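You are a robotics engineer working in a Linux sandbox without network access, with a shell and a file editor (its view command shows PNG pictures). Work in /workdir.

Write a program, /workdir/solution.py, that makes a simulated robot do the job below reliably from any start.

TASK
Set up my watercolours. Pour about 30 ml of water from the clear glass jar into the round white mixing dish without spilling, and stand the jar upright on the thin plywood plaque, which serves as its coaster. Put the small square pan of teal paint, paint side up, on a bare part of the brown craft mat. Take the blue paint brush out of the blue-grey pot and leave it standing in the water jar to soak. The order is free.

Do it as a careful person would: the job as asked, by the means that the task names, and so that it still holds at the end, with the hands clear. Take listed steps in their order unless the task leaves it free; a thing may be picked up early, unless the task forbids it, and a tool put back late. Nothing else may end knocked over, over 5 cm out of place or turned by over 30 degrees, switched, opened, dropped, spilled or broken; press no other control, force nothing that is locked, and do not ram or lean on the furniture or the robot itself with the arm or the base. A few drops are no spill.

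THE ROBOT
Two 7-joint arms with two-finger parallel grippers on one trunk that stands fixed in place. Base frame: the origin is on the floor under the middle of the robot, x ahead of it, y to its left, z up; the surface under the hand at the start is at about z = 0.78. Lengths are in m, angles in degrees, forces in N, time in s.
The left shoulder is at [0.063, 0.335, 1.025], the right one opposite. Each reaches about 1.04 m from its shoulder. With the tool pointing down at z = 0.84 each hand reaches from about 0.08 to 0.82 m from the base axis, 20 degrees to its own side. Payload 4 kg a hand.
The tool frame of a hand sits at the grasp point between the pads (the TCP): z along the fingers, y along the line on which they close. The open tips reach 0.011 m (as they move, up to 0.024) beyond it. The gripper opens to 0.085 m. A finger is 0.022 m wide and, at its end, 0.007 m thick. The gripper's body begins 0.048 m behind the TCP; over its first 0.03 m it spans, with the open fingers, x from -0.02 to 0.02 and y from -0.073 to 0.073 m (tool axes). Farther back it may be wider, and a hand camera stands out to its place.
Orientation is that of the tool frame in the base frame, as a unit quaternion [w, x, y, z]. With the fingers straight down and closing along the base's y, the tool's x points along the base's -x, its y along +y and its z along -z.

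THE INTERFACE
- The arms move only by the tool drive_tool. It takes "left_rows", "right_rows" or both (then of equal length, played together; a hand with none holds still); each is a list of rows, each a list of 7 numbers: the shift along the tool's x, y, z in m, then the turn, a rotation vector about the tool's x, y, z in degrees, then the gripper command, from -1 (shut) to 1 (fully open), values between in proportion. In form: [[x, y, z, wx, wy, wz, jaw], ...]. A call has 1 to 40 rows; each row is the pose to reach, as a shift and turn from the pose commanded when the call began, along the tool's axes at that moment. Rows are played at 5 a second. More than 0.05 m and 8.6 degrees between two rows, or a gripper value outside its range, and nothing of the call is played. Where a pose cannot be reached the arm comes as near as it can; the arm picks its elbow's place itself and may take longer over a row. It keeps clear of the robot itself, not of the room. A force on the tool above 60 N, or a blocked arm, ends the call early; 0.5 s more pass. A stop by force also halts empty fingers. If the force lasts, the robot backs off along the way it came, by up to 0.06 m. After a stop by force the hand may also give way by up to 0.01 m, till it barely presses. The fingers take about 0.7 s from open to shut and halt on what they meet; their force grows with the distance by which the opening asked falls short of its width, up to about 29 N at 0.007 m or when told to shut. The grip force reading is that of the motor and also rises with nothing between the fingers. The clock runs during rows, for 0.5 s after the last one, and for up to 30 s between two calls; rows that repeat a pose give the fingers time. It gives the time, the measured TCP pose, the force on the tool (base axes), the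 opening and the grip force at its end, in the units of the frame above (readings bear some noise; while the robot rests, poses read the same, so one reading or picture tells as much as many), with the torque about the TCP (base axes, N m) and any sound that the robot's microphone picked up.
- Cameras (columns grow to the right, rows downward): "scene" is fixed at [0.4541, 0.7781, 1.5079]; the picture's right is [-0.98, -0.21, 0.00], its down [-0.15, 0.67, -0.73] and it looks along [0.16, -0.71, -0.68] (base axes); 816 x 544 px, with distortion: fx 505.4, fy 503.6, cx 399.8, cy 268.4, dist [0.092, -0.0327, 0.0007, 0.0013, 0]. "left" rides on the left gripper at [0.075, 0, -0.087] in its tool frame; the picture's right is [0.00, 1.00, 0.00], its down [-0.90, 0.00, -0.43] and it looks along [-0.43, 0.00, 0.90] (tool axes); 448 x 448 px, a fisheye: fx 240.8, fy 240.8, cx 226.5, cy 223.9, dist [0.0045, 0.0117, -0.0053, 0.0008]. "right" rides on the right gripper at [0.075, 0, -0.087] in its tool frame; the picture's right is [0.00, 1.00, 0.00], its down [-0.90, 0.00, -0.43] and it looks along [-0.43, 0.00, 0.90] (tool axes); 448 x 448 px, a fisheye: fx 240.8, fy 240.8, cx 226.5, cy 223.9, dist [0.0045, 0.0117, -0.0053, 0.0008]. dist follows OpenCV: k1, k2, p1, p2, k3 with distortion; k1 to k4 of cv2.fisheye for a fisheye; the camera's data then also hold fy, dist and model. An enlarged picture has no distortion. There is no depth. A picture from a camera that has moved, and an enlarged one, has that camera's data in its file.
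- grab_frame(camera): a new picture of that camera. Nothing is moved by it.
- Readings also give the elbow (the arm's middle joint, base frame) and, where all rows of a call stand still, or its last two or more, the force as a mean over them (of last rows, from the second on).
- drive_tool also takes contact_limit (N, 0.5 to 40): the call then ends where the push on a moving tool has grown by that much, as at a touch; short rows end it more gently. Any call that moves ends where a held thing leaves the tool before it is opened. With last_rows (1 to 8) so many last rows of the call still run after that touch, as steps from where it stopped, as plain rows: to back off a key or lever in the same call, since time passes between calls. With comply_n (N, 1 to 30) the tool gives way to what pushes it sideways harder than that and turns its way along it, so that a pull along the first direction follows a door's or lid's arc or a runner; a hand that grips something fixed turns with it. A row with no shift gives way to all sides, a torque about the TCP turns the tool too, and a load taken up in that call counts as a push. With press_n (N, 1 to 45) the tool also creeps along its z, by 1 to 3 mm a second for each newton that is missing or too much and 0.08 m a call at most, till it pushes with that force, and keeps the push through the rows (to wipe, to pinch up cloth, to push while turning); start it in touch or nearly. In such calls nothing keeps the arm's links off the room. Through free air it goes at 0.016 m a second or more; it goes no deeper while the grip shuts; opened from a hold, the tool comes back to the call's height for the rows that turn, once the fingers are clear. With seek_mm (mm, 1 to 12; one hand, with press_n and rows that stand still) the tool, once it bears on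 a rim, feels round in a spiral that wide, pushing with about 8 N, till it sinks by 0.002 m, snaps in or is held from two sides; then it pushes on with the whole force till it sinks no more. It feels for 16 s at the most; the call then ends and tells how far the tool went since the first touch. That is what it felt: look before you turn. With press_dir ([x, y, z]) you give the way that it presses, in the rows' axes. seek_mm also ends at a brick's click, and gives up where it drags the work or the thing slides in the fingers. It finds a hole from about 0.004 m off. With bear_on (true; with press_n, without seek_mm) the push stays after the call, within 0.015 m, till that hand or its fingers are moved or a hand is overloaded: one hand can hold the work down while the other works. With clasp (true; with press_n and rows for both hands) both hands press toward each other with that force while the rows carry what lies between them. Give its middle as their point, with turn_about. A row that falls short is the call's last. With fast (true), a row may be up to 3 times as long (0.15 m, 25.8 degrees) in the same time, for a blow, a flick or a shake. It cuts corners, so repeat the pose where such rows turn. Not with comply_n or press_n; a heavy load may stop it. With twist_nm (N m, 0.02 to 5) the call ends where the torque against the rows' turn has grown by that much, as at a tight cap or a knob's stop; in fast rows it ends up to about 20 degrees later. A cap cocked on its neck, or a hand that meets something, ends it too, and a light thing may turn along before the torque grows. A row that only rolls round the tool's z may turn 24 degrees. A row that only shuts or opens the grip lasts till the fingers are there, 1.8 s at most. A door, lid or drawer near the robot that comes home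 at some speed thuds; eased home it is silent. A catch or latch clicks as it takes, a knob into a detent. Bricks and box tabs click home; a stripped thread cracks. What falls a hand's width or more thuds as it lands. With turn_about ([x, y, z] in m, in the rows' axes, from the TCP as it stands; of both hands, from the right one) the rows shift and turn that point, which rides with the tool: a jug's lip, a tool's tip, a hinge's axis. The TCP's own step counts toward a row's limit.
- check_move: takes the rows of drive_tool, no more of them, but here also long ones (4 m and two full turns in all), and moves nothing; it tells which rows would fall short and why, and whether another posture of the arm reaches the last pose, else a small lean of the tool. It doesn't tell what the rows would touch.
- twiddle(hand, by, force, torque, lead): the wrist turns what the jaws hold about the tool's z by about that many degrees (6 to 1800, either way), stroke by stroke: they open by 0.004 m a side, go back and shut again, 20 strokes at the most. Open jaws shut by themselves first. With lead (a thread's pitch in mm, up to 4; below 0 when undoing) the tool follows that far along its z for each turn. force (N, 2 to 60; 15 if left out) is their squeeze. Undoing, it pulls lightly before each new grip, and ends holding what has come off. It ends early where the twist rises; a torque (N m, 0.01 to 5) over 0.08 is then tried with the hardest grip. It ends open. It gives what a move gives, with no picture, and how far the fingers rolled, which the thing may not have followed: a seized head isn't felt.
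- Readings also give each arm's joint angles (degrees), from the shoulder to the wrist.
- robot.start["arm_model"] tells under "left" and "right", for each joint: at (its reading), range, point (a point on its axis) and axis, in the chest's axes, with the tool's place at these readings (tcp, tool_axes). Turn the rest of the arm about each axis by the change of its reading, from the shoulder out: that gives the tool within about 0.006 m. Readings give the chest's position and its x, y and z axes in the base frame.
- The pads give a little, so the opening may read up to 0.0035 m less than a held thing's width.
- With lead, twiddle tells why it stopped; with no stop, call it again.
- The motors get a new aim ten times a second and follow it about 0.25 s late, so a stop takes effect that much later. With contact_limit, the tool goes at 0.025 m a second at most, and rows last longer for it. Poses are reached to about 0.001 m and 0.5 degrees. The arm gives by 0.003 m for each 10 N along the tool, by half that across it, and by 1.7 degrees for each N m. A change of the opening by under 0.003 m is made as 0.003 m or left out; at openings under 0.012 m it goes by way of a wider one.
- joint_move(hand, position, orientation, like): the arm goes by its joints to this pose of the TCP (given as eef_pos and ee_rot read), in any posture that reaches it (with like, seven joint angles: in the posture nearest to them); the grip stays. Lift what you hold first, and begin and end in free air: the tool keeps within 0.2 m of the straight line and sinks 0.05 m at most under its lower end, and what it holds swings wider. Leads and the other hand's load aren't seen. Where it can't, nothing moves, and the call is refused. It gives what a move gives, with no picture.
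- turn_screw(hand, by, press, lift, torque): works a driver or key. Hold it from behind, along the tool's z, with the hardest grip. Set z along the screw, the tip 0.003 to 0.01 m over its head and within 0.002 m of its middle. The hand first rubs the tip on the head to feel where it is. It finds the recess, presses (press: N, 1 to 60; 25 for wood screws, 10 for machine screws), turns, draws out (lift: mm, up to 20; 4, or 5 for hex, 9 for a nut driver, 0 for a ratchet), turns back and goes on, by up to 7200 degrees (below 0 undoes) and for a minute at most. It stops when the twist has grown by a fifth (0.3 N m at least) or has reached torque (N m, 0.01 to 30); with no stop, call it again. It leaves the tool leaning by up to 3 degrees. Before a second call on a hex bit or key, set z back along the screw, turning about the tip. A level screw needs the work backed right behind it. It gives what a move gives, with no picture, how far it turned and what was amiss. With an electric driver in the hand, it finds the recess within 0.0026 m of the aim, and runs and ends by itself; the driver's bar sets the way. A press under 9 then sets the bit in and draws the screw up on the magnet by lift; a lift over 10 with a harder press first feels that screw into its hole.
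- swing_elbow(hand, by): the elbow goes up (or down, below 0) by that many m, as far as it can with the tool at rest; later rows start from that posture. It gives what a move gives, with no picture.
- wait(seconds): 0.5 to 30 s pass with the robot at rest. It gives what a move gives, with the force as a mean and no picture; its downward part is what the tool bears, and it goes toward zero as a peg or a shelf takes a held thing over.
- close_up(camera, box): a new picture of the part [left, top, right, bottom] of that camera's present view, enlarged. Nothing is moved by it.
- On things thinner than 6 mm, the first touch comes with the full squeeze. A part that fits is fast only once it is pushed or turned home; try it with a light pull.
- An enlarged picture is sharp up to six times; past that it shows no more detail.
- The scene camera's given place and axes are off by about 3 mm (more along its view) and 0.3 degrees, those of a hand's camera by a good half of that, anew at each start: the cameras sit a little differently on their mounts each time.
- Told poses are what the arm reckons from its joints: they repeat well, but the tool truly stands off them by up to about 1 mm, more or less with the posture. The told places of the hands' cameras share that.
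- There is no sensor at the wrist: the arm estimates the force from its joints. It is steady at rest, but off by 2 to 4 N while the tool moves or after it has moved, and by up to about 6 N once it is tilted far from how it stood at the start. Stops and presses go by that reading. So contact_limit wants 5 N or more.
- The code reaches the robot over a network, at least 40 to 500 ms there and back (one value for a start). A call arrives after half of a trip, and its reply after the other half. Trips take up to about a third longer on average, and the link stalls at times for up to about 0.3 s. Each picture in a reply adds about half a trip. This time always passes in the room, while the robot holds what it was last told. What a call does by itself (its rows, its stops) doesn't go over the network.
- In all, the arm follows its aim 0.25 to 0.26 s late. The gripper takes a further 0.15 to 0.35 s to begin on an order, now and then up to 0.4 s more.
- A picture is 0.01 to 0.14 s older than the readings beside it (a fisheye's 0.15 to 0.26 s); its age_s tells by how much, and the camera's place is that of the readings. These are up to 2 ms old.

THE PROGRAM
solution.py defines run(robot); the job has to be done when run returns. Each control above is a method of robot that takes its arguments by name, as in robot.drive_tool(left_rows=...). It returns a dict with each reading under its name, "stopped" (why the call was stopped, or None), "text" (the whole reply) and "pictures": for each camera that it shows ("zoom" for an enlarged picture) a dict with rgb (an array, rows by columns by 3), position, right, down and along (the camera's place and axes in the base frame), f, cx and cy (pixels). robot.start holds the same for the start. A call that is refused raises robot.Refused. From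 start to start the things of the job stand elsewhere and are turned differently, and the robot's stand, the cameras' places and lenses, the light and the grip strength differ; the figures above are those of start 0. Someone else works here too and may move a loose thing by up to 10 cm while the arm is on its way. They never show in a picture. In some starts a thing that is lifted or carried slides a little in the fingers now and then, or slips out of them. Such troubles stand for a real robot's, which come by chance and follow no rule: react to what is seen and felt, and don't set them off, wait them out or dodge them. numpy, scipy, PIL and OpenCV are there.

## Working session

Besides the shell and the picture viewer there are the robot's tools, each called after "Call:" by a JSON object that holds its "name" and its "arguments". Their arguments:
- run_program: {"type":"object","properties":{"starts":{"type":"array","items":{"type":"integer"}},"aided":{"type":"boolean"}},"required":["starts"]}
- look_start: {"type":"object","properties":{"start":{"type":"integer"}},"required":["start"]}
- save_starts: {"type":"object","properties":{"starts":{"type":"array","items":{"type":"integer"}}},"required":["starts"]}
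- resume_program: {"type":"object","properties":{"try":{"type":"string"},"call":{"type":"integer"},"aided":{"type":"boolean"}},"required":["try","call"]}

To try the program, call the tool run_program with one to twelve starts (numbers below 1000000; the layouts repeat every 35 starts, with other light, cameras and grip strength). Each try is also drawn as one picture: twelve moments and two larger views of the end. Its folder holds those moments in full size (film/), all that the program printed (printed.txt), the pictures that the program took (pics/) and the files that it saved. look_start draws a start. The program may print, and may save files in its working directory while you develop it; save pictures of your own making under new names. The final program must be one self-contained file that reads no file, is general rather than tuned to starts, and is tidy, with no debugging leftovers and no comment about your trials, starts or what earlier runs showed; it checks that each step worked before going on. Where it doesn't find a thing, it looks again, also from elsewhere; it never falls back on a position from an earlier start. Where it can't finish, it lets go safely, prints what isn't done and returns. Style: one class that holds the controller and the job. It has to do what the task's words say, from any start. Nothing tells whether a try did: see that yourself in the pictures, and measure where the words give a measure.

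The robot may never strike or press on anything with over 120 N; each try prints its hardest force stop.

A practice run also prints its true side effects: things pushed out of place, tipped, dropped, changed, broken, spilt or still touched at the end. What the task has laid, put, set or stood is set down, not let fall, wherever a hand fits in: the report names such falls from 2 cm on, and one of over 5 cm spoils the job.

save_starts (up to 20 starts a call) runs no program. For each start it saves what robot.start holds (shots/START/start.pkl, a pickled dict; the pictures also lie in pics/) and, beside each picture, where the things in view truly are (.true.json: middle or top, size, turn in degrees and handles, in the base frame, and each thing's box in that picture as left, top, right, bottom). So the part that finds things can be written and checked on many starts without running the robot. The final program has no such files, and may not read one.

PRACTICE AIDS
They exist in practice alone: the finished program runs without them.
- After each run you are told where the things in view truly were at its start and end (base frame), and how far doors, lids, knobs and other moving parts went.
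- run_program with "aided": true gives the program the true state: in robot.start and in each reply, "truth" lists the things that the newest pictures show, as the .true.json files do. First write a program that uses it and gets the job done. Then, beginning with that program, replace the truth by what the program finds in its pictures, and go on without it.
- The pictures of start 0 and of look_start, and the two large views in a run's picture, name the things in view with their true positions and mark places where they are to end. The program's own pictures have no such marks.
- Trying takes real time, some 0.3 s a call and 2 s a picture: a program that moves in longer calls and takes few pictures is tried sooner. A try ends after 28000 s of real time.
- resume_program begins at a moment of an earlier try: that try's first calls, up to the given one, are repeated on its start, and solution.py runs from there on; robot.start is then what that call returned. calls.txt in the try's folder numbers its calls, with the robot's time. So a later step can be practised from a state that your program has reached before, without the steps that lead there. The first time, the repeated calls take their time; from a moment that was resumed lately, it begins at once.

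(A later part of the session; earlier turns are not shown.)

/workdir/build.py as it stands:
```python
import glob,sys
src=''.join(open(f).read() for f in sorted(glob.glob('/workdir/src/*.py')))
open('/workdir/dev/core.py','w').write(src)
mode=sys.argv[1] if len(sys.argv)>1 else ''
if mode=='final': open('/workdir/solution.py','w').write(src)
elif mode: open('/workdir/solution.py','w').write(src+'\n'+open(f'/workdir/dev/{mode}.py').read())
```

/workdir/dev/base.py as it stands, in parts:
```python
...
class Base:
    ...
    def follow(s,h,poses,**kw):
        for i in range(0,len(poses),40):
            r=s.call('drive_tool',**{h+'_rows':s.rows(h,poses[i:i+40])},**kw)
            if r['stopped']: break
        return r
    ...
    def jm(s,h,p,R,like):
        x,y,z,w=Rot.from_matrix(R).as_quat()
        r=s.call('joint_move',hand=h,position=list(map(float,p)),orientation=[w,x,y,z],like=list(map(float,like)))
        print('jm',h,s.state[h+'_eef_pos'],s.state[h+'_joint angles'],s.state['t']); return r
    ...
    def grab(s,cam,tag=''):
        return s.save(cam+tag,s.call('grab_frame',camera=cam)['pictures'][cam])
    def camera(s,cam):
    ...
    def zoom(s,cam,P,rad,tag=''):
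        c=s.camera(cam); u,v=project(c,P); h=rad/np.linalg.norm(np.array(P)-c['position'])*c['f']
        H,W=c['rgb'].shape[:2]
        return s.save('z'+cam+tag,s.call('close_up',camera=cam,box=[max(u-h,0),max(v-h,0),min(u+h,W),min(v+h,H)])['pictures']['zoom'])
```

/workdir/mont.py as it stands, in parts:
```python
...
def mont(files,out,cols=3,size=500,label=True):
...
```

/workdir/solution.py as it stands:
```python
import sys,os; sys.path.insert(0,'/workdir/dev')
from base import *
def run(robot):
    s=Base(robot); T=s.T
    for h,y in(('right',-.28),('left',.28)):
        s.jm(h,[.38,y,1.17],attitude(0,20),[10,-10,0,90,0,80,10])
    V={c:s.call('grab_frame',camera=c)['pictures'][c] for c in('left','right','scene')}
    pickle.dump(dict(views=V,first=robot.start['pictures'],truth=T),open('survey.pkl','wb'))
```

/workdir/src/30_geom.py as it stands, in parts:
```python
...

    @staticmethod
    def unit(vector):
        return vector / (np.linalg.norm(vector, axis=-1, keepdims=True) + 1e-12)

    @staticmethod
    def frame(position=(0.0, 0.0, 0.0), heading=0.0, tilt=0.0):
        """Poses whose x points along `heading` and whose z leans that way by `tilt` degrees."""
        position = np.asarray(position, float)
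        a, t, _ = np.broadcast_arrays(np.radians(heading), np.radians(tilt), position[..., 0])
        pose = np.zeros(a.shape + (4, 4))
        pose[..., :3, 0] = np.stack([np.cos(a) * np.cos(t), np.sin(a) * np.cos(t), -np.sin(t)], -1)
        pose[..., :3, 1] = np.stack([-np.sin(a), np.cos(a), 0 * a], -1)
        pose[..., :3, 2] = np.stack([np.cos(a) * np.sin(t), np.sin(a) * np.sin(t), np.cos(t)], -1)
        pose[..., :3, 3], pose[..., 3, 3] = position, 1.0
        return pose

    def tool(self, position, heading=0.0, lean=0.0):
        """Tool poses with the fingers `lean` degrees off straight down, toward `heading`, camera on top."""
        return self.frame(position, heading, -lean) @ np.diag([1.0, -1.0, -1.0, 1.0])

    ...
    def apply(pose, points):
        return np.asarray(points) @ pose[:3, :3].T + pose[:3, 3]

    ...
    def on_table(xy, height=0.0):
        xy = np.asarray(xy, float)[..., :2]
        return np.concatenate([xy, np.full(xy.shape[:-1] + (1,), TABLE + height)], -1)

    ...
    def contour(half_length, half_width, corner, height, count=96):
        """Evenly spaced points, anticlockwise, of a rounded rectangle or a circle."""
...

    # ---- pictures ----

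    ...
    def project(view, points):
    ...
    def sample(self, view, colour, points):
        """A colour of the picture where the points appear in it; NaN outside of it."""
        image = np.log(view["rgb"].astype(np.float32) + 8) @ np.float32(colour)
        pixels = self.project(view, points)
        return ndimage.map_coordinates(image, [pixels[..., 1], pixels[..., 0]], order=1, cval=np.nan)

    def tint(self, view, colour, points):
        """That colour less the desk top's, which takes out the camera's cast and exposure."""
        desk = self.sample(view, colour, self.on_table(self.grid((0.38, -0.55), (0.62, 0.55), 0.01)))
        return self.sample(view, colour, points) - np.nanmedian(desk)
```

View /tmp/m.jpg

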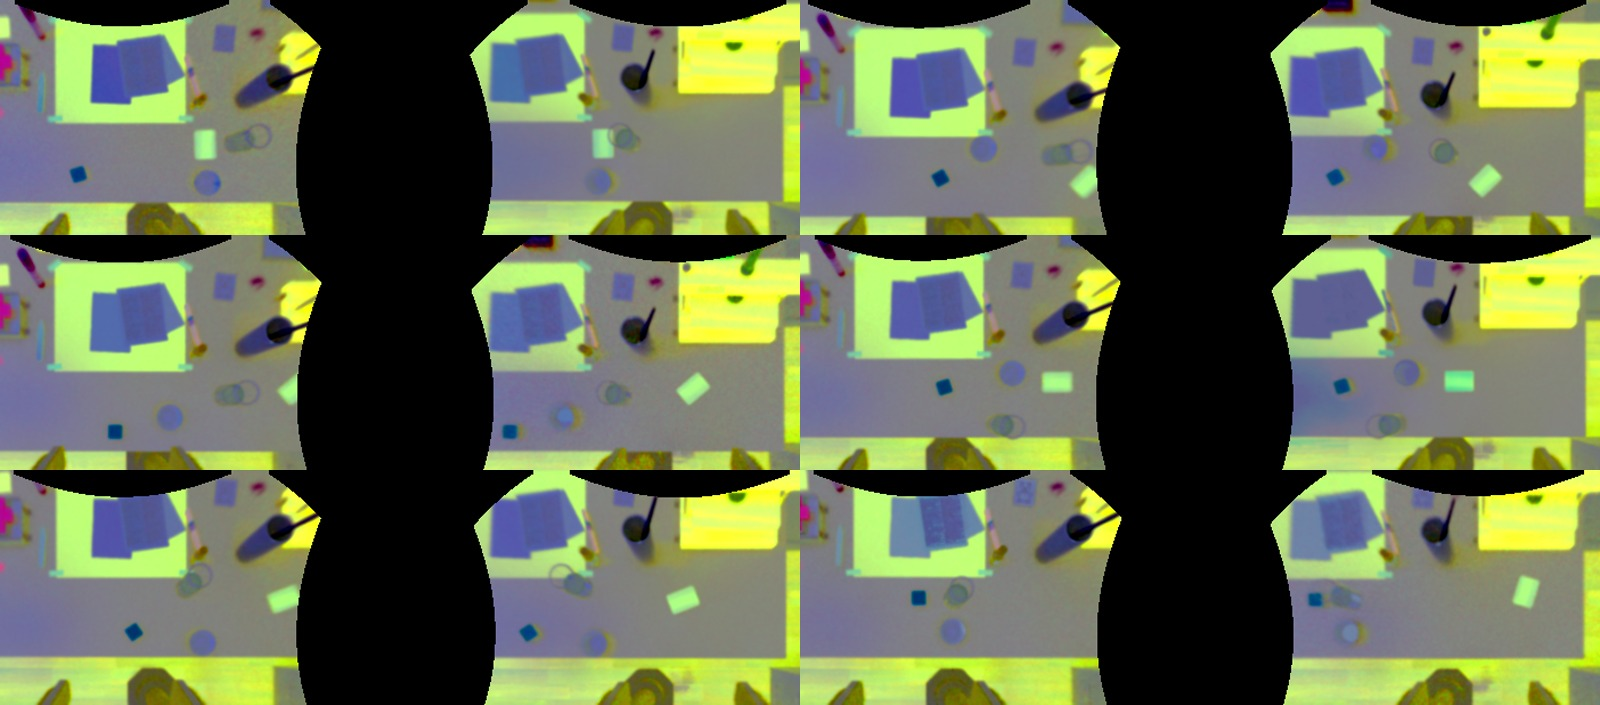

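```bash
cd /workdir; cat > src/10_head.py <<'E'
"""Set up the watercolours: paint pan on the mat, water in the dish, jar on its coaster, brush in the jar."""
import cv2
import numpy as np
from scipy import ndimage
from scipy.spatial.transform import Rotation

HANDS = ("left", "right")
SIDE = {"left": 1.0, "right": -1.0}
OTHER = {"left": "right", "right": "left"}
UP = np.array([0.0, 0.0, 1.0])
TABLE = 0.78
DESK_LOW, DESK_HIGH = np.array([0.20, -0.70]), np.array([1.04, 0.70])
HEADINGS = np.arange(-130.0, 131.0, 5.0)

# The arm, and its hand as spheres in the tool frame.
UPPER_ARM, FOREARM, HAND_LENGTH = 0.421, 0.314, 0.31
ELBOW_UP = [10.0, -10.0, 0.0, 90.0, 0.0, 80.0, 0.0]
CAMERA_PLACE = np.array([0.075, 0.0, -0.087])
CAMERA_AXES = {"right": [0.0, 1.0, 0.0], "down": [-0.903, 0.0, -0.43], "along": [-0.43, 0.0, 0.903]}
HAND_HULL = np.array(
    [(0, side * y, z, r) for side in (-1, 1)
     for y, z, r in ((0.047, 0.002, 0.012), (0.050, -0.018, 0.014), (0.055, -0.040, 0.021), (0.048, -0.065, 0.025))]
    + [(0, 0, z, 0.046) for z in (-0.10, -0.15, -0.20, -0.25, -0.31)]
    + [(0.083, 0, -0.097, 0.026), (0.06, 0, -0.16, 0.04), (-0.045, 0, -0.11, 0.03)])

# Weights on log red, green and blue.
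LIGHT = (0.0, 0.0, 1.0)
GREEN = (0.0, 1.0, 0.0)
RED = (1.0, -1.0, 0.0)
YELLOW = (0.0, 1.0, -1.0)
TEAL = (-1.0, 0.5, 0.5)
BLUE = (-1.0, 0.0, 1.0)
WATER = (-1.5, 0.0, 0.5)

# Radius and height of each loose thing, taken as an upright cylinder.
SIZE = {"jar": (0.037, 0.095), "dish": (0.043, 0.026), "pan": (0.033, 0.015),
        "plaque": (0.058, 0.004), "pot": (0.040, 0.105)}
# The outline by which a thing is known: half length, half width, corner radius, height, colour, contrast.
OUTLINE = {"jar": (0.0324, 0.0324, 0.0324, 0.095, LIGHT, 0.05),
           "dish": (0.0427, 0.0427, 0.0427, 0.025, LIGHT, 0.08),
           "pan": (0.0205, 0.0205, 0.002, 0.013, TEAL, 0.15),
           "plaque": (0.050, 0.035, 0.008, 0.003, YELLOW, 0.04),
           "pot": (0.039, 0.039, 0.039, 0.104, BLUE, 0.06),
           "mat": (0.210, 0.170, 0.002, 0.0, YELLOW, 0.03)}
GOOD_MATCH = {"jar": 0.3, "dish": 0.5, "pan": 0.55, "plaque": 0.55, "pot": 0.4, "mat": 0.35}

# The jar, and how it is held and poured from.
RIM_RADIUS, RIM_HEIGHT, RIM_HALF_WIDTH = 0.0324, 0.095, 0.0015
BORE, FLOOR, SHOULDER, MOUTH = 0.034, 0.006, 0.082, 0.031
ML_PER_M = np.pi * BORE ** 2 * 1e6
JAR_HULL = np.array([(0.03 * np.cos(a), 0.03 * np.sin(a), 0.008, 0.008) for a in np.arange(12) * np.pi / 6]
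                    + [(0, 0, 0.037, 0.037), (0, 0, 0.07, 0.037)])
JAR_LEAN, JAR_GRIP_HEIGHT = 55.0, 0.068
WANTED_ML = 30.0
LIP_BEYOND, HEEL_HEIGHT, HEAD = 0.015, 0.024, 0.0015

PAN_GRIP_HEIGHT = 0.024
PAN_HULL = np.array([(x, y, 0.008, 0.008) for x in (-0.019, 0, 0.019) for y in (-0.019, 0, 0.019)])

BRUSH_LENGTH, BRUSH_GRIP, BRUSH_LEAN = 0.2, 0.162, 58.0
BRUSH_HULL = np.array([(0, 0, z, 0.008) for z in np.arange(0.008, 0.2, 0.024)])


class Watercolours:
    """Finds the things with the hand cameras, plans the arms' ways and does the job."""

    def __init__(self, robot):
        self.robot = robot
        self.state = dict(robot.start)
        self.jaw = {hand: 1.0 for hand in HANDS}
        self.at = {}
        self.clutter = np.zeros((0, 4))
        self.held = None
        self.first_ml = None
        self.poured = 0.0
        self.head = HEAD

E
cat > src/20_robot.py <<'E'
    # ---- the robot ----

    def call(self, control, **arguments):
        reply = getattr(self.robot, control)(**arguments)
        self.state.update(reply)
        return reply

    def pose(self, hand):
        w, x, y, z = self.state[f"{hand}_ee_rot"]
        pose = self.frame(self.state[f"{hand}_eef_pos"])
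        pose[:3, :3] = Rotation.from_quat([x, y, z, w]).as_matrix()
        return pose

    def width(self, hand):
        return self.state[f"{hand}_gripper_width"]

    def rows(self, hand, poses):
        steps = np.linalg.inv(self.pose(hand)) @ np.asarray(poses)
        turns = Rotation.from_matrix(steps[:, :3, :3]).as_rotvec(degrees=True)
        return {f"{hand}_rows": np.column_stack([steps[:, :3, 3], turns, np.full(len(steps), self.jaw[hand])]).tolist()}

    def can_reach(self, hand, poses):
        reply = self.robot.check_move(**self.rows(hand, poses))
        return "fall short" not in reply["text"]

    def play(self, hand, poses, **limits):
        """Drive through the poses, one a row; tells why it stopped, if it did."""
        for first in range(0, len(poses), 39):
            stopped = self.call("drive_tool", **self.rows(hand, poses[first:first + 39]), **limits)["stopped"]
            if stopped:
                return stopped
        return None

    def paced(self, poses, step, turn):
        """Rows along a line of poses that ease in and out and keep within a step and a turn."""
        poses = np.asarray(poses)
        shifts = np.diff(poses[:, :3, 3], axis=0)
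        turns = Rotation.from_matrix(np.swapaxes(poses[:-1, :3, :3], 1, 2) @ poses[1:, :3, :3]).as_rotvec()
        lengths = np.maximum(np.linalg.norm(shifts, axis=1) / step, np.degrees(np.linalg.norm(turns, axis=1)) / turn)
        run = np.r_[0, np.cumsum(lengths + 1e-9)]
        count = int(np.ceil(run[-1])) + 3
        speed = np.minimum(1, np.minimum(np.arange(count), np.arange(count)[::-1]) * 0.25 + 0.25)
        at = np.interp(np.cumsum(speed) / speed.sum() * run[-1], run, np.arange(len(poses)))
        index = np.minimum(at.astype(int), len(turns) - 1)
        share = (at - index)[:, None]
        rows = poses[index]
        rows[:, :3, 3] += share * shifts[index]
        rows[:, :3, :3] = rows[:, :3, :3] @ Rotation.from_rotvec(share * turns[index]).as_matrix()
        return list(rows)

    def glide(self, hand, *legs, step=0.04, turn=7.0, **limits):
        """Move along legs (a pose, or a line of poses) and check that the hand got there."""
        rows = [self.pose(hand)]
        for leg in legs:
            rows += self.paced([rows[-1], *np.reshape(leg, (-1, 4, 4))], step, turn)
        stopped = self.play(hand, rows[1:], **limits)
        if stopped:
            raise RuntimeError(f"the {hand} hand was stopped: {stopped}")
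        if not self.near(self.pose(hand), rows[-1], 0.006, 3.0):
            raise RuntimeError(f"the {hand} hand fell short of its aim")

    def lower(self, hand, goal):
        """Ease a held thing down to where it should meet its support, and a little further unless it touches."""
        self.glide(hand, self.raised(goal, 0.007), step=0.008)
        for _ in range(3):
            above = self.pose(hand)[2, 3] - goal[2, 3]
            rows = [self.raised(goal, height) for height in np.arange(above - 0.001, -0.0026, -0.001)]
            self.play(hand, rows, contact_limit=7)
            if self.pose(hand)[2, 3] - goal[2, 3] < 0.003:
                return

    def grip(self, hand, jaw):
        self.jaw[hand] = jaw
        self.play(hand, [self.pose(hand)] * 3)
        return self.width(hand)

    def jump(self, hand, pose):
        """Bring an empty hand to a pose high over the desk, with the elbow up."""
        now = self.pose(hand)
        if self.near(now, pose, 0.004, 2.0):
            return
        if now[2, 3] < TABLE + 0.29:
            self.play(hand, self.paced([now, self.raised(now, TABLE + 0.3 - now[2, 3])], 0.045, 8.0))
        x, y, z, w = Rotation.from_matrix(pose[:3, :3]).as_quat().tolist()
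        self.call("joint_move", hand=hand, position=pose[:3, 3].tolist(), orientation=[w, x, y, z], like=ELBOW_UP)

    def make_room(self, hand):
        """Take the other hand aside, to where its camera overlooks the work."""
        side = -SIDE[hand]
        self.jump(OTHER[hand], self.tool((0.42, 0.48 * side, TABLE + 0.44), -50.0 * side, 35.0))

    def look(self, hand):
        return self.call("grab_frame", camera=hand)["pictures"][hand]

    def zoom(self, hand, centre, radius):
        """An enlarged picture of a ball of space."""
        pose, lens = self.pose(hand), self.robot.start["pictures"][hand]
        view = {**lens, "position": self.apply(pose, CAMERA_PLACE),
                **{axis: pose[:3, :3] @ direction for axis, direction in CAMERA_AXES.items()}}
        half = view["f"] * np.arctan(radius / np.linalg.norm(centre - view["position"]))
        size = np.array(lens["rgb"].shape[1::-1])
        middle = np.clip(self.project(view, centre), 10, size - 10)
        box = np.r_[np.maximum(middle - half, 0), np.minimum(middle + half, size)]
        return self.call("close_up", camera=hand, box=box.tolist())["pictures"]["zoom"]

E
python3 - <<'E'
s=open('/workdir/src/30_geom.py').read()
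s=s.replace('''    @staticmethod
    def grid(''','''    def raised(self, pose, height):
        return self.frame(np.multiply.outer(height, UP)) @ pose

    def backed(self, pose, distance):
        return pose @ self.frame(-distance * UP)

    @staticmethod
    def near(pose, other, distance, degrees):
        turn = Rotation.from_matrix(pose[:3, :3].T @ other[:3, :3]).magnitude()
        return np.linalg.norm(pose[:3, 3] - other[:3, 3]) < distance and np.degrees(turn) < degrees

    @staticmethod
    def heading_of(pose):
        return np.degrees(np.arctan2(pose[1, 0], pose[0, 0]))

    @staticmethod
    def grid(''')
open('/workdir/src/30_geom.py','w').write(s)
E
cat > src/40_find.py <<'E'
    # ---- finding things ----

    def outline_score(self, view, cells, outline, turns, ridge=False):
        """For each turn and cell, how clearly the outline shows around it (1 at most), and the cells in view."""
        *shape, colour, contrast = outline
        step = cells[1, 0, 0] - cells[0, 0, 0]
        top = self.tint(view, colour, self.on_table(cells, shape[3]))
        if sum(colour) == 0:
            top = np.clip(top, 0.5 * contrast, 4 * contrast)
        if ridge:
            field = (ndimage.gaussian_filter(top, 0.5) - ndimage.gaussian_filter(top, 1.5))[None]
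        else:
            field = -3.0 * np.stack([ndimage.gaussian_filter(top, 1.2, order=order) for order in ((1, 0), (0, 1))])
        field = np.nan_to_num(field / np.hypot(np.linalg.norm(field, axis=0), contrast))
        points = self.contour(*shape)[:, :2]
        half = int(np.hypot(*shape[:2]) / step) + 2
        score = np.zeros((len(turns),) + top.shape, np.float32)
        for total, turn in zip(score, turns):
            line = points @ self.frame(heading=turn)[:2, :2].T
            along = self.unit(np.roll(line, -1, 0) - np.roll(line, 1, 0))
            for layer, weight in zip(field, [1.0] if ridge else [along[:, 1], -along[:, 0]]):
                kernel = np.zeros((2 * half + 1,) * 2)
                np.add.at(kernel, tuple(np.round(line / step).astype(int).T + half), weight / len(line))
                total += cv2.filter2D(layer, -1, kernel, borderType=cv2.BORDER_CONSTANT)
        return score, np.isfinite(top)

    def spot(self, name, views, near=None, span=0.13):
        """The best match for a thing, near a place or anywhere on the desk: (x, y, turn) and its score."""
        low, high = (DESK_LOW, DESK_HIGH) if near is None else (near[:2] - span - 0.07, near[:2] + span + 0.07)
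        cells = self.grid(low, high, 0.006 if name == "mat" else 0.002)
        turns = {"pan": np.arange(0, 90, 6.0), "plaque": np.arange(0, 180, 4.0), "mat": np.arange(0, 180, 2.0)}.get(name, [0.0])
        total, weights = 0.0, 0.0
        for view in views:
            score, seen = self.outline_score(view, cells, OUTLINE[name], turns, ridge=name == "jar")
            if name == "jar":
                water = np.max([self.outline_score(view, cells, (BORE, BORE, BORE, level, WATER, 0.08), turns)[0]
                                for level in np.arange(0.024, 0.065, 0.008)], 0)
                score = 0.5 * (score + water)
            weight = seen / np.linalg.norm(self.on_table(cells) - view["position"], axis=-1) ** 4
            total = total + weight * (score + ndimage.maximum_filter(score, (1, 3, 3))) / 2
            weights = weights + weight
        score = total / (weights + 1e-9)
        if near is not None:
            score[:, np.linalg.norm(cells - near[:2], axis=-1) > span] = 0
        best = np.unravel_index(score.argmax(), score.shape)
        return np.array([*cells[best[1:]], turns[best[0]]]), score[best]

    def edge_strength(self, view, points, colour, half_width, reach):
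        """Across a closed curve: its outward normals, offsets along them, and how well each offset shows an
        edge where the colour falls off or, given a half width, a line of that colour."""
        along = self.unit(np.roll(points, -1, 0) - np.roll(points, 1, 0))
        normals = self.unit(np.cross(along, view["position"] - points))
        step = np.linalg.norm(points.mean(0) - view["position"]) / view["f"] / 2
        shift = int(round(half_width / step))
        margin, count = shift + 8, int(reach / step) + 1
        offsets = np.arange(-count - margin, count + margin + 1) * step
        strips = points + np.multiply.outer([-4 * step, 0, 4 * step], along)
        profile = self.sample(view, colour, strips[:, :, None] + offsets[:, None] * normals[:, None]).mean(0)
        fall = np.nan_to_num(-6.0 * ndimage.gaussian_filter1d(profile, 2.4, order=1))
        if shift:
            outer, inner = np.roll(fall, -shift, 1), -np.roll(fall, shift, 1)
            fall = np.minimum(outer, inner) + 0.25 * (outer + inner)
        return normals, offsets[margin:-margin], fall[:, margin:-margin]

    def fit(self, view, curves, looks, guess, leeway, reaches=(0.004, 0.002, 0.001, 0.0007)):
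        """Move the parameters of some curves onto the picture's edges; gives them and each curve's share that fits."""
        guess = np.array(guess, float)
        value = guess.copy()
        for reach in reaches:
            normals, found, trust = [], [], []
            for points, (colour, half_width) in zip(curves(value), looks):
                normal, offsets, strength = self.edge_strength(view, points, colour, half_width, reach)
                peak = strength.max(1, keepdims=True)
                cap = np.maximum(strength - peak + 0.15 * np.abs(peak), 0) + 1e-12
                cap *= np.abs(np.arange(len(offsets)) - strength.argmax(1)[:, None]) <= 3
                normals.append(normal)
                found.append(cap @ offsets / cap.sum(1))
                trust.append(np.clip(peak[:, 0] / 0.04 - 1, 0, 1))
            normals, found, trust = np.vstack(normals), np.hstack(found), np.hstack(trust)
            now = np.vstack(curves(value))
            slope = np.stack([((np.vstack(curves(value + 1e-3 * nudge)) - now) * normals).sum(1) * 1e3
                              for nudge in np.diag(leeway)], 1)
            change, prior = np.zeros(len(value)), 0.0007 ** 2
            for scale in np.geomspace(reach, reach / 3, 6):
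                weight = trust / (1 + ((found - slope @ change) / scale) ** 2) ** 2
                change = np.linalg.solve(slope.T @ (slope * weight[:, None]) + prior * np.eye(len(value)),
                                         slope.T @ (weight * found) + prior * (guess - value) / leeway)
            value += change * leeway
        fits = trust * (np.abs(found - slope @ change) < 0.7 * reaches[-1])
        return value, fits.reshape(len(looks), -1).mean(1)

    def locate(self, name, hand, span=0.13):
        """Look for a flat thing around its last place with one hand's camera and fit its outline."""
        view = self.look(hand)
        place, score = self.spot(name, [view], self.at[name], span)
        *shape, colour, _ = OUTLINE[name]
        outline = self.contour(*shape)
        place, (share,) = self.fit(view, lambda v: [self.apply(self.frame(self.on_table(v), v[2]), outline)],
                                   [(colour, 0.0)], place, np.array([0.004, 0.004, 5.0]), (0.004, 0.003, 0.002))
        self.note("locate", name, place, score, share)
        if score < 0.7 * GOOD_MATCH[name] or share < 0.5:
            raise RuntimeError(f"the {name} is not where it was")
        moved = np.linalg.norm(place[:2] - self.at[name][:2])
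        self.at[name] = place
        return moved

    def gauge_jar(self, hand, guess, standing):
        """Fit the jar's rim and its water's edge in a close picture; gives the jar's pose and its content in ml."""
        view = self.zoom(hand, self.apply(guess, 0.07 * UP), 0.066)
        rim, water = self.contour(*[RIM_RADIUS] * 3, 0.0), self.contour(*[BORE] * 3, 0.0)
        looks = [(LIGHT, RIM_HALF_WIDTH), (WATER, 0.0)]
        top = self.apply(guess, RIM_HEIGHT * UP)

        def mouth(value):
            pose = self.frame(top + value[:3])
            pose[:3, :3] = guess[:3, :3] @ Rotation.from_rotvec([value[3], value[4], 0]).as_matrix()
            return pose

        def curves(value):
            pose = mouth(value)
            return [self.apply(pose, rim), self.apply(pose, -value[5] * UP) + water]

        def water_score(value):
            strength = self.edge_strength(view, curves(value)[1], WATER, 0.0, 0.0008)[2]
            return np.clip(strength.max(1), 0, 0.25).mean()

        play = 0.002 if standing else 0.1
        leeway = np.array([0.01, 0.01, 0.003 if standing else 0.01, play / 3, play, 0.02])
        value, _ = self.fit(view, lambda v: curves(v)[:1], looks[:1], np.zeros(6), leeway,
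                            (0.012, 0.008, 0.004, 0.002, 0.001))
        value = max((value + [0, 0, 0, 0, pitch, depth] for depth in np.arange(0.025, 0.082, 0.0015)
                     for pitch in ([0.0] if standing else np.arange(-0.05, 0.051, 0.025))), key=water_score)
        value, shares = self.fit(view, curves, looks, value, leeway, (0.002, 0.0015, 0.001, 0.0007))
        pose, content = self.backed(mouth(value), RIM_HEIGHT), (RIM_HEIGHT - FLOOR - value[5]) * ML_PER_M
        self.note("gauge", standing, pose, content, shares, value)
        if shares[1] < 0.4 or shares.sum() < 0.8:
            raise RuntimeError("the jar and its water don't show clearly")
        return pose, content

    def map_desk(self, views):
        """Note the bare mat, the desk's extent, and whatever else stands about as a set of posts."""
        cells = self.grid(DESK_LOW, DESK_HIGH, 0.004)
        mat = self.at["mat"]
        local = (cells - mat[:2]) @ self.frame(heading=mat[2])[:2, :2]
        inside = np.all(np.abs(local) < OUTLINE["mat"][:2], -1)
        near_mat = ndimage.binary_dilation(inside, iterations=3)
        flats, desk, bare, nearest = [], False, False, np.inf
        for view in views:
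            red, yellow, light = (ndimage.gaussian_filter(self.tint(view, colour, self.on_table(cells)), 0.8)
                                  for colour in (RED, YELLOW, GREEN))
            plain = (np.abs(red) < 0.07) & (np.abs(yellow) < 0.08) & (light > -0.6)
            flats.append(plain | near_mat & (light > -0.45))
            desk = desk | plain
            brown = inside & (yellow > 0.09) & (red > 0.04)
            distance = np.where(np.isfinite(light), np.linalg.norm(self.on_table(cells) - view["position"], axis=-1), np.inf)
            bare, nearest = np.where(distance < nearest, brown, bare), np.minimum(nearest, distance)
        parts, _ = ndimage.label(ndimage.binary_opening(desk, iterations=3))
        largest = np.argwhere(parts == np.bincount(parts[parts > 0]).argmax())
        extent = cv2.fillConvexPoly(np.zeros(desk.shape, np.uint8), cv2.convexHull(largest[:, ::-1].astype(np.int32)), 1)
        self.inland = ndimage.distance_transform_edt(np.pad(extent, 1))[1:-1, 1:-1] * 0.004
        self.bare_mat = ndimage.distance_transform_edt(ndimage.median_filter(bare, 3)) * 0.004
        posts = self.grid(DESK_LOW, DESK_HIGH, 0.012).reshape(-1, 2)
        posts = posts[self.read_map(self.inland, posts) > 0.012]
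        for name, (radius, _) in SIZE.items():
            posts = posts[np.linalg.norm(posts - self.at[name][:2], axis=1) > radius + 0.022]
        height, solid = np.zeros(len(posts)), np.ones(len(posts), bool)
        for level in np.arange(0.0, 0.25, 0.015):
            for view, flat in zip(views, flats):
                eye = view["position"]
                solid &= self.read_map(flat, eye[:2] + (posts - eye[:2]) / (1 - level / (eye[2] - TABLE))) < 0.5
            height[solid] = level + 0.015
        self.clutter = np.column_stack([posts, np.full(len(posts), 0.009), TABLE + height])[height > 0]

    @staticmethod
    def read_map(chart, xy):
        index = np.moveaxis((xy[..., :2] - DESK_LOW) / 0.004, -1, 0)
        return ndimage.map_coordinates(chart.astype(float), index, order=1)

    def survey(self):
        """Look over the desk with both hands, from further places while something is missing."""
        views, found = [], {}
        for x, y, lean in ((0.42, 0.20, 15.0), (0.52, 0.13, 10.0), (0.33, 0.38, 20.0)):
            for hand in sorted(HANDS, key=lambda hand: self.pose(hand)[2, 3]):
                self.jump(hand, self.tool((x, y * SIDE[hand], TABLE + 0.38), 0.0, lean))
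            views += [self.look(hand) for hand in HANDS]
            for name in OUTLINE.keys() - found.keys():
                place, score = self.spot(name, views[-2:])
                self.note("survey", name, place, score)
                if score > GOOD_MATCH[name]:
                    found[name] = place
            if len(found) == len(OUTLINE):
                break
        self.at.update(found)
        if len(found) < len(OUTLINE):
            raise RuntimeError("not in sight: " + ", ".join(OUTLINE.keys() - found.keys()))
        self.map_desk(views)

    def note(self, *a):
        pass

E
python3 build.py; cat > /tmp/a.py <<'E'
import sys,glob,pickle,time; sys.path[:0]=['/workdir/dev','/workdir']
from core import *; from mont import mont
W=Watercolours.__new__(Watercolours); W.at={}
N={'jar':'water jar','dish':'mixing dish','pan':'paint pan','plaque':'plywood plaque','pot':'brush pot','mat':'craft mat'}
ims=[]
for f in sorted(glob.glob('runs/*/survey.pkl')):
    D=pickle.load(open(f,'rb')); V=[D['views'][c] for c in HANDS]; out=[]; t=time.time()
    for n in N:
        p,s=W.spot(n,V); T=D['truth'].get(N[n]); W.at[n]=p
        e=np.round((p[:2]-T.get('centre',T.get('top'))[:2])*1000) if T else None
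        out.append(f'{n} {e} {s:.2f}')
    W.map_desk(V)
    print(f[5:16],' | '.join(out),round(time.time()-t,1),len(W.clutter),W.bare_mat.max())
    im=np.dstack([(W.inland>0)*80,np.clip(W.bare_mat*4000,0,255),W.inland*0]).astype(np.uint8)
    for x,y,r,z in W.clutter:
        i,j=((np.array([x,y])-DESK_LOW)/.004).round().astype(int); im[max(i-1,0):i+2,max(j-1,0):j+2,2]=min(255,80+(z-TABLE)*1200)
    ims.append(im[::-1,::-1].copy())
mont(ims,'/tmp/m.jpg',3,520)
E
python3 /tmp/a.py
```

```text
006_start36 jar [2. 3.] 0.65 | dish [2. 3.] 0.90 | pan [0. 0.] 0.90 | plaque [3. 2.] 0.84 | pot [3. 2.] 0.69 | mat [-18. -20.] 0.44 6.5 1590 0.052000000000000005
006_start37 jar [4. 3.] 0.71 | dish [2. 5.] 0.87 | pan [2. 3.] 0.88 | plaque [3. 2.] 0.86 | pot [3. 2.] 0.71 | mat [ 122. -728.] 0.45 6.2 2055 0.096
006_start38 jar [2. 2.] 0.74 | dish [2. 5.] 0.85 | pan [1. 3.] 0.89 | plaque [2. 2.] 0.86 | pot [1. 2.] 0.70 | mat [-16. -20.] 0.45 6.2 1493 0.052000000000000005
006_start39 jar [0. 6.] 0.53 | dish [-1.  3.] 0.81 | pan [-1.  3.] 0.87 | plaque [2. 1.] 0.85 | pot [1. 2.] 0.60 | mat [-24. -20.] 0.44 6.2 1595 0.05261178575186362
006_start40 jar [ 3. -2.] 0.75 | dish [3. 1.] 0.91 | pan [ 5. -2.] 0.88 | plaque [ 2. -3.] 0.88 | pot [ 7. -2.] 0.67 | mat [-20. -26.] 0.42 6.2 870 0.05261178575186362
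006_start41 jar [4. 1.] 0.65 | dish [1. 3.] 0.85 | pan [5. 2.] 0.85 | plaque None 0.89 | pot [3. 2.] 0.62 | mat [-20. -20.] 0.43 6.1 874 0.053366656256505336
```

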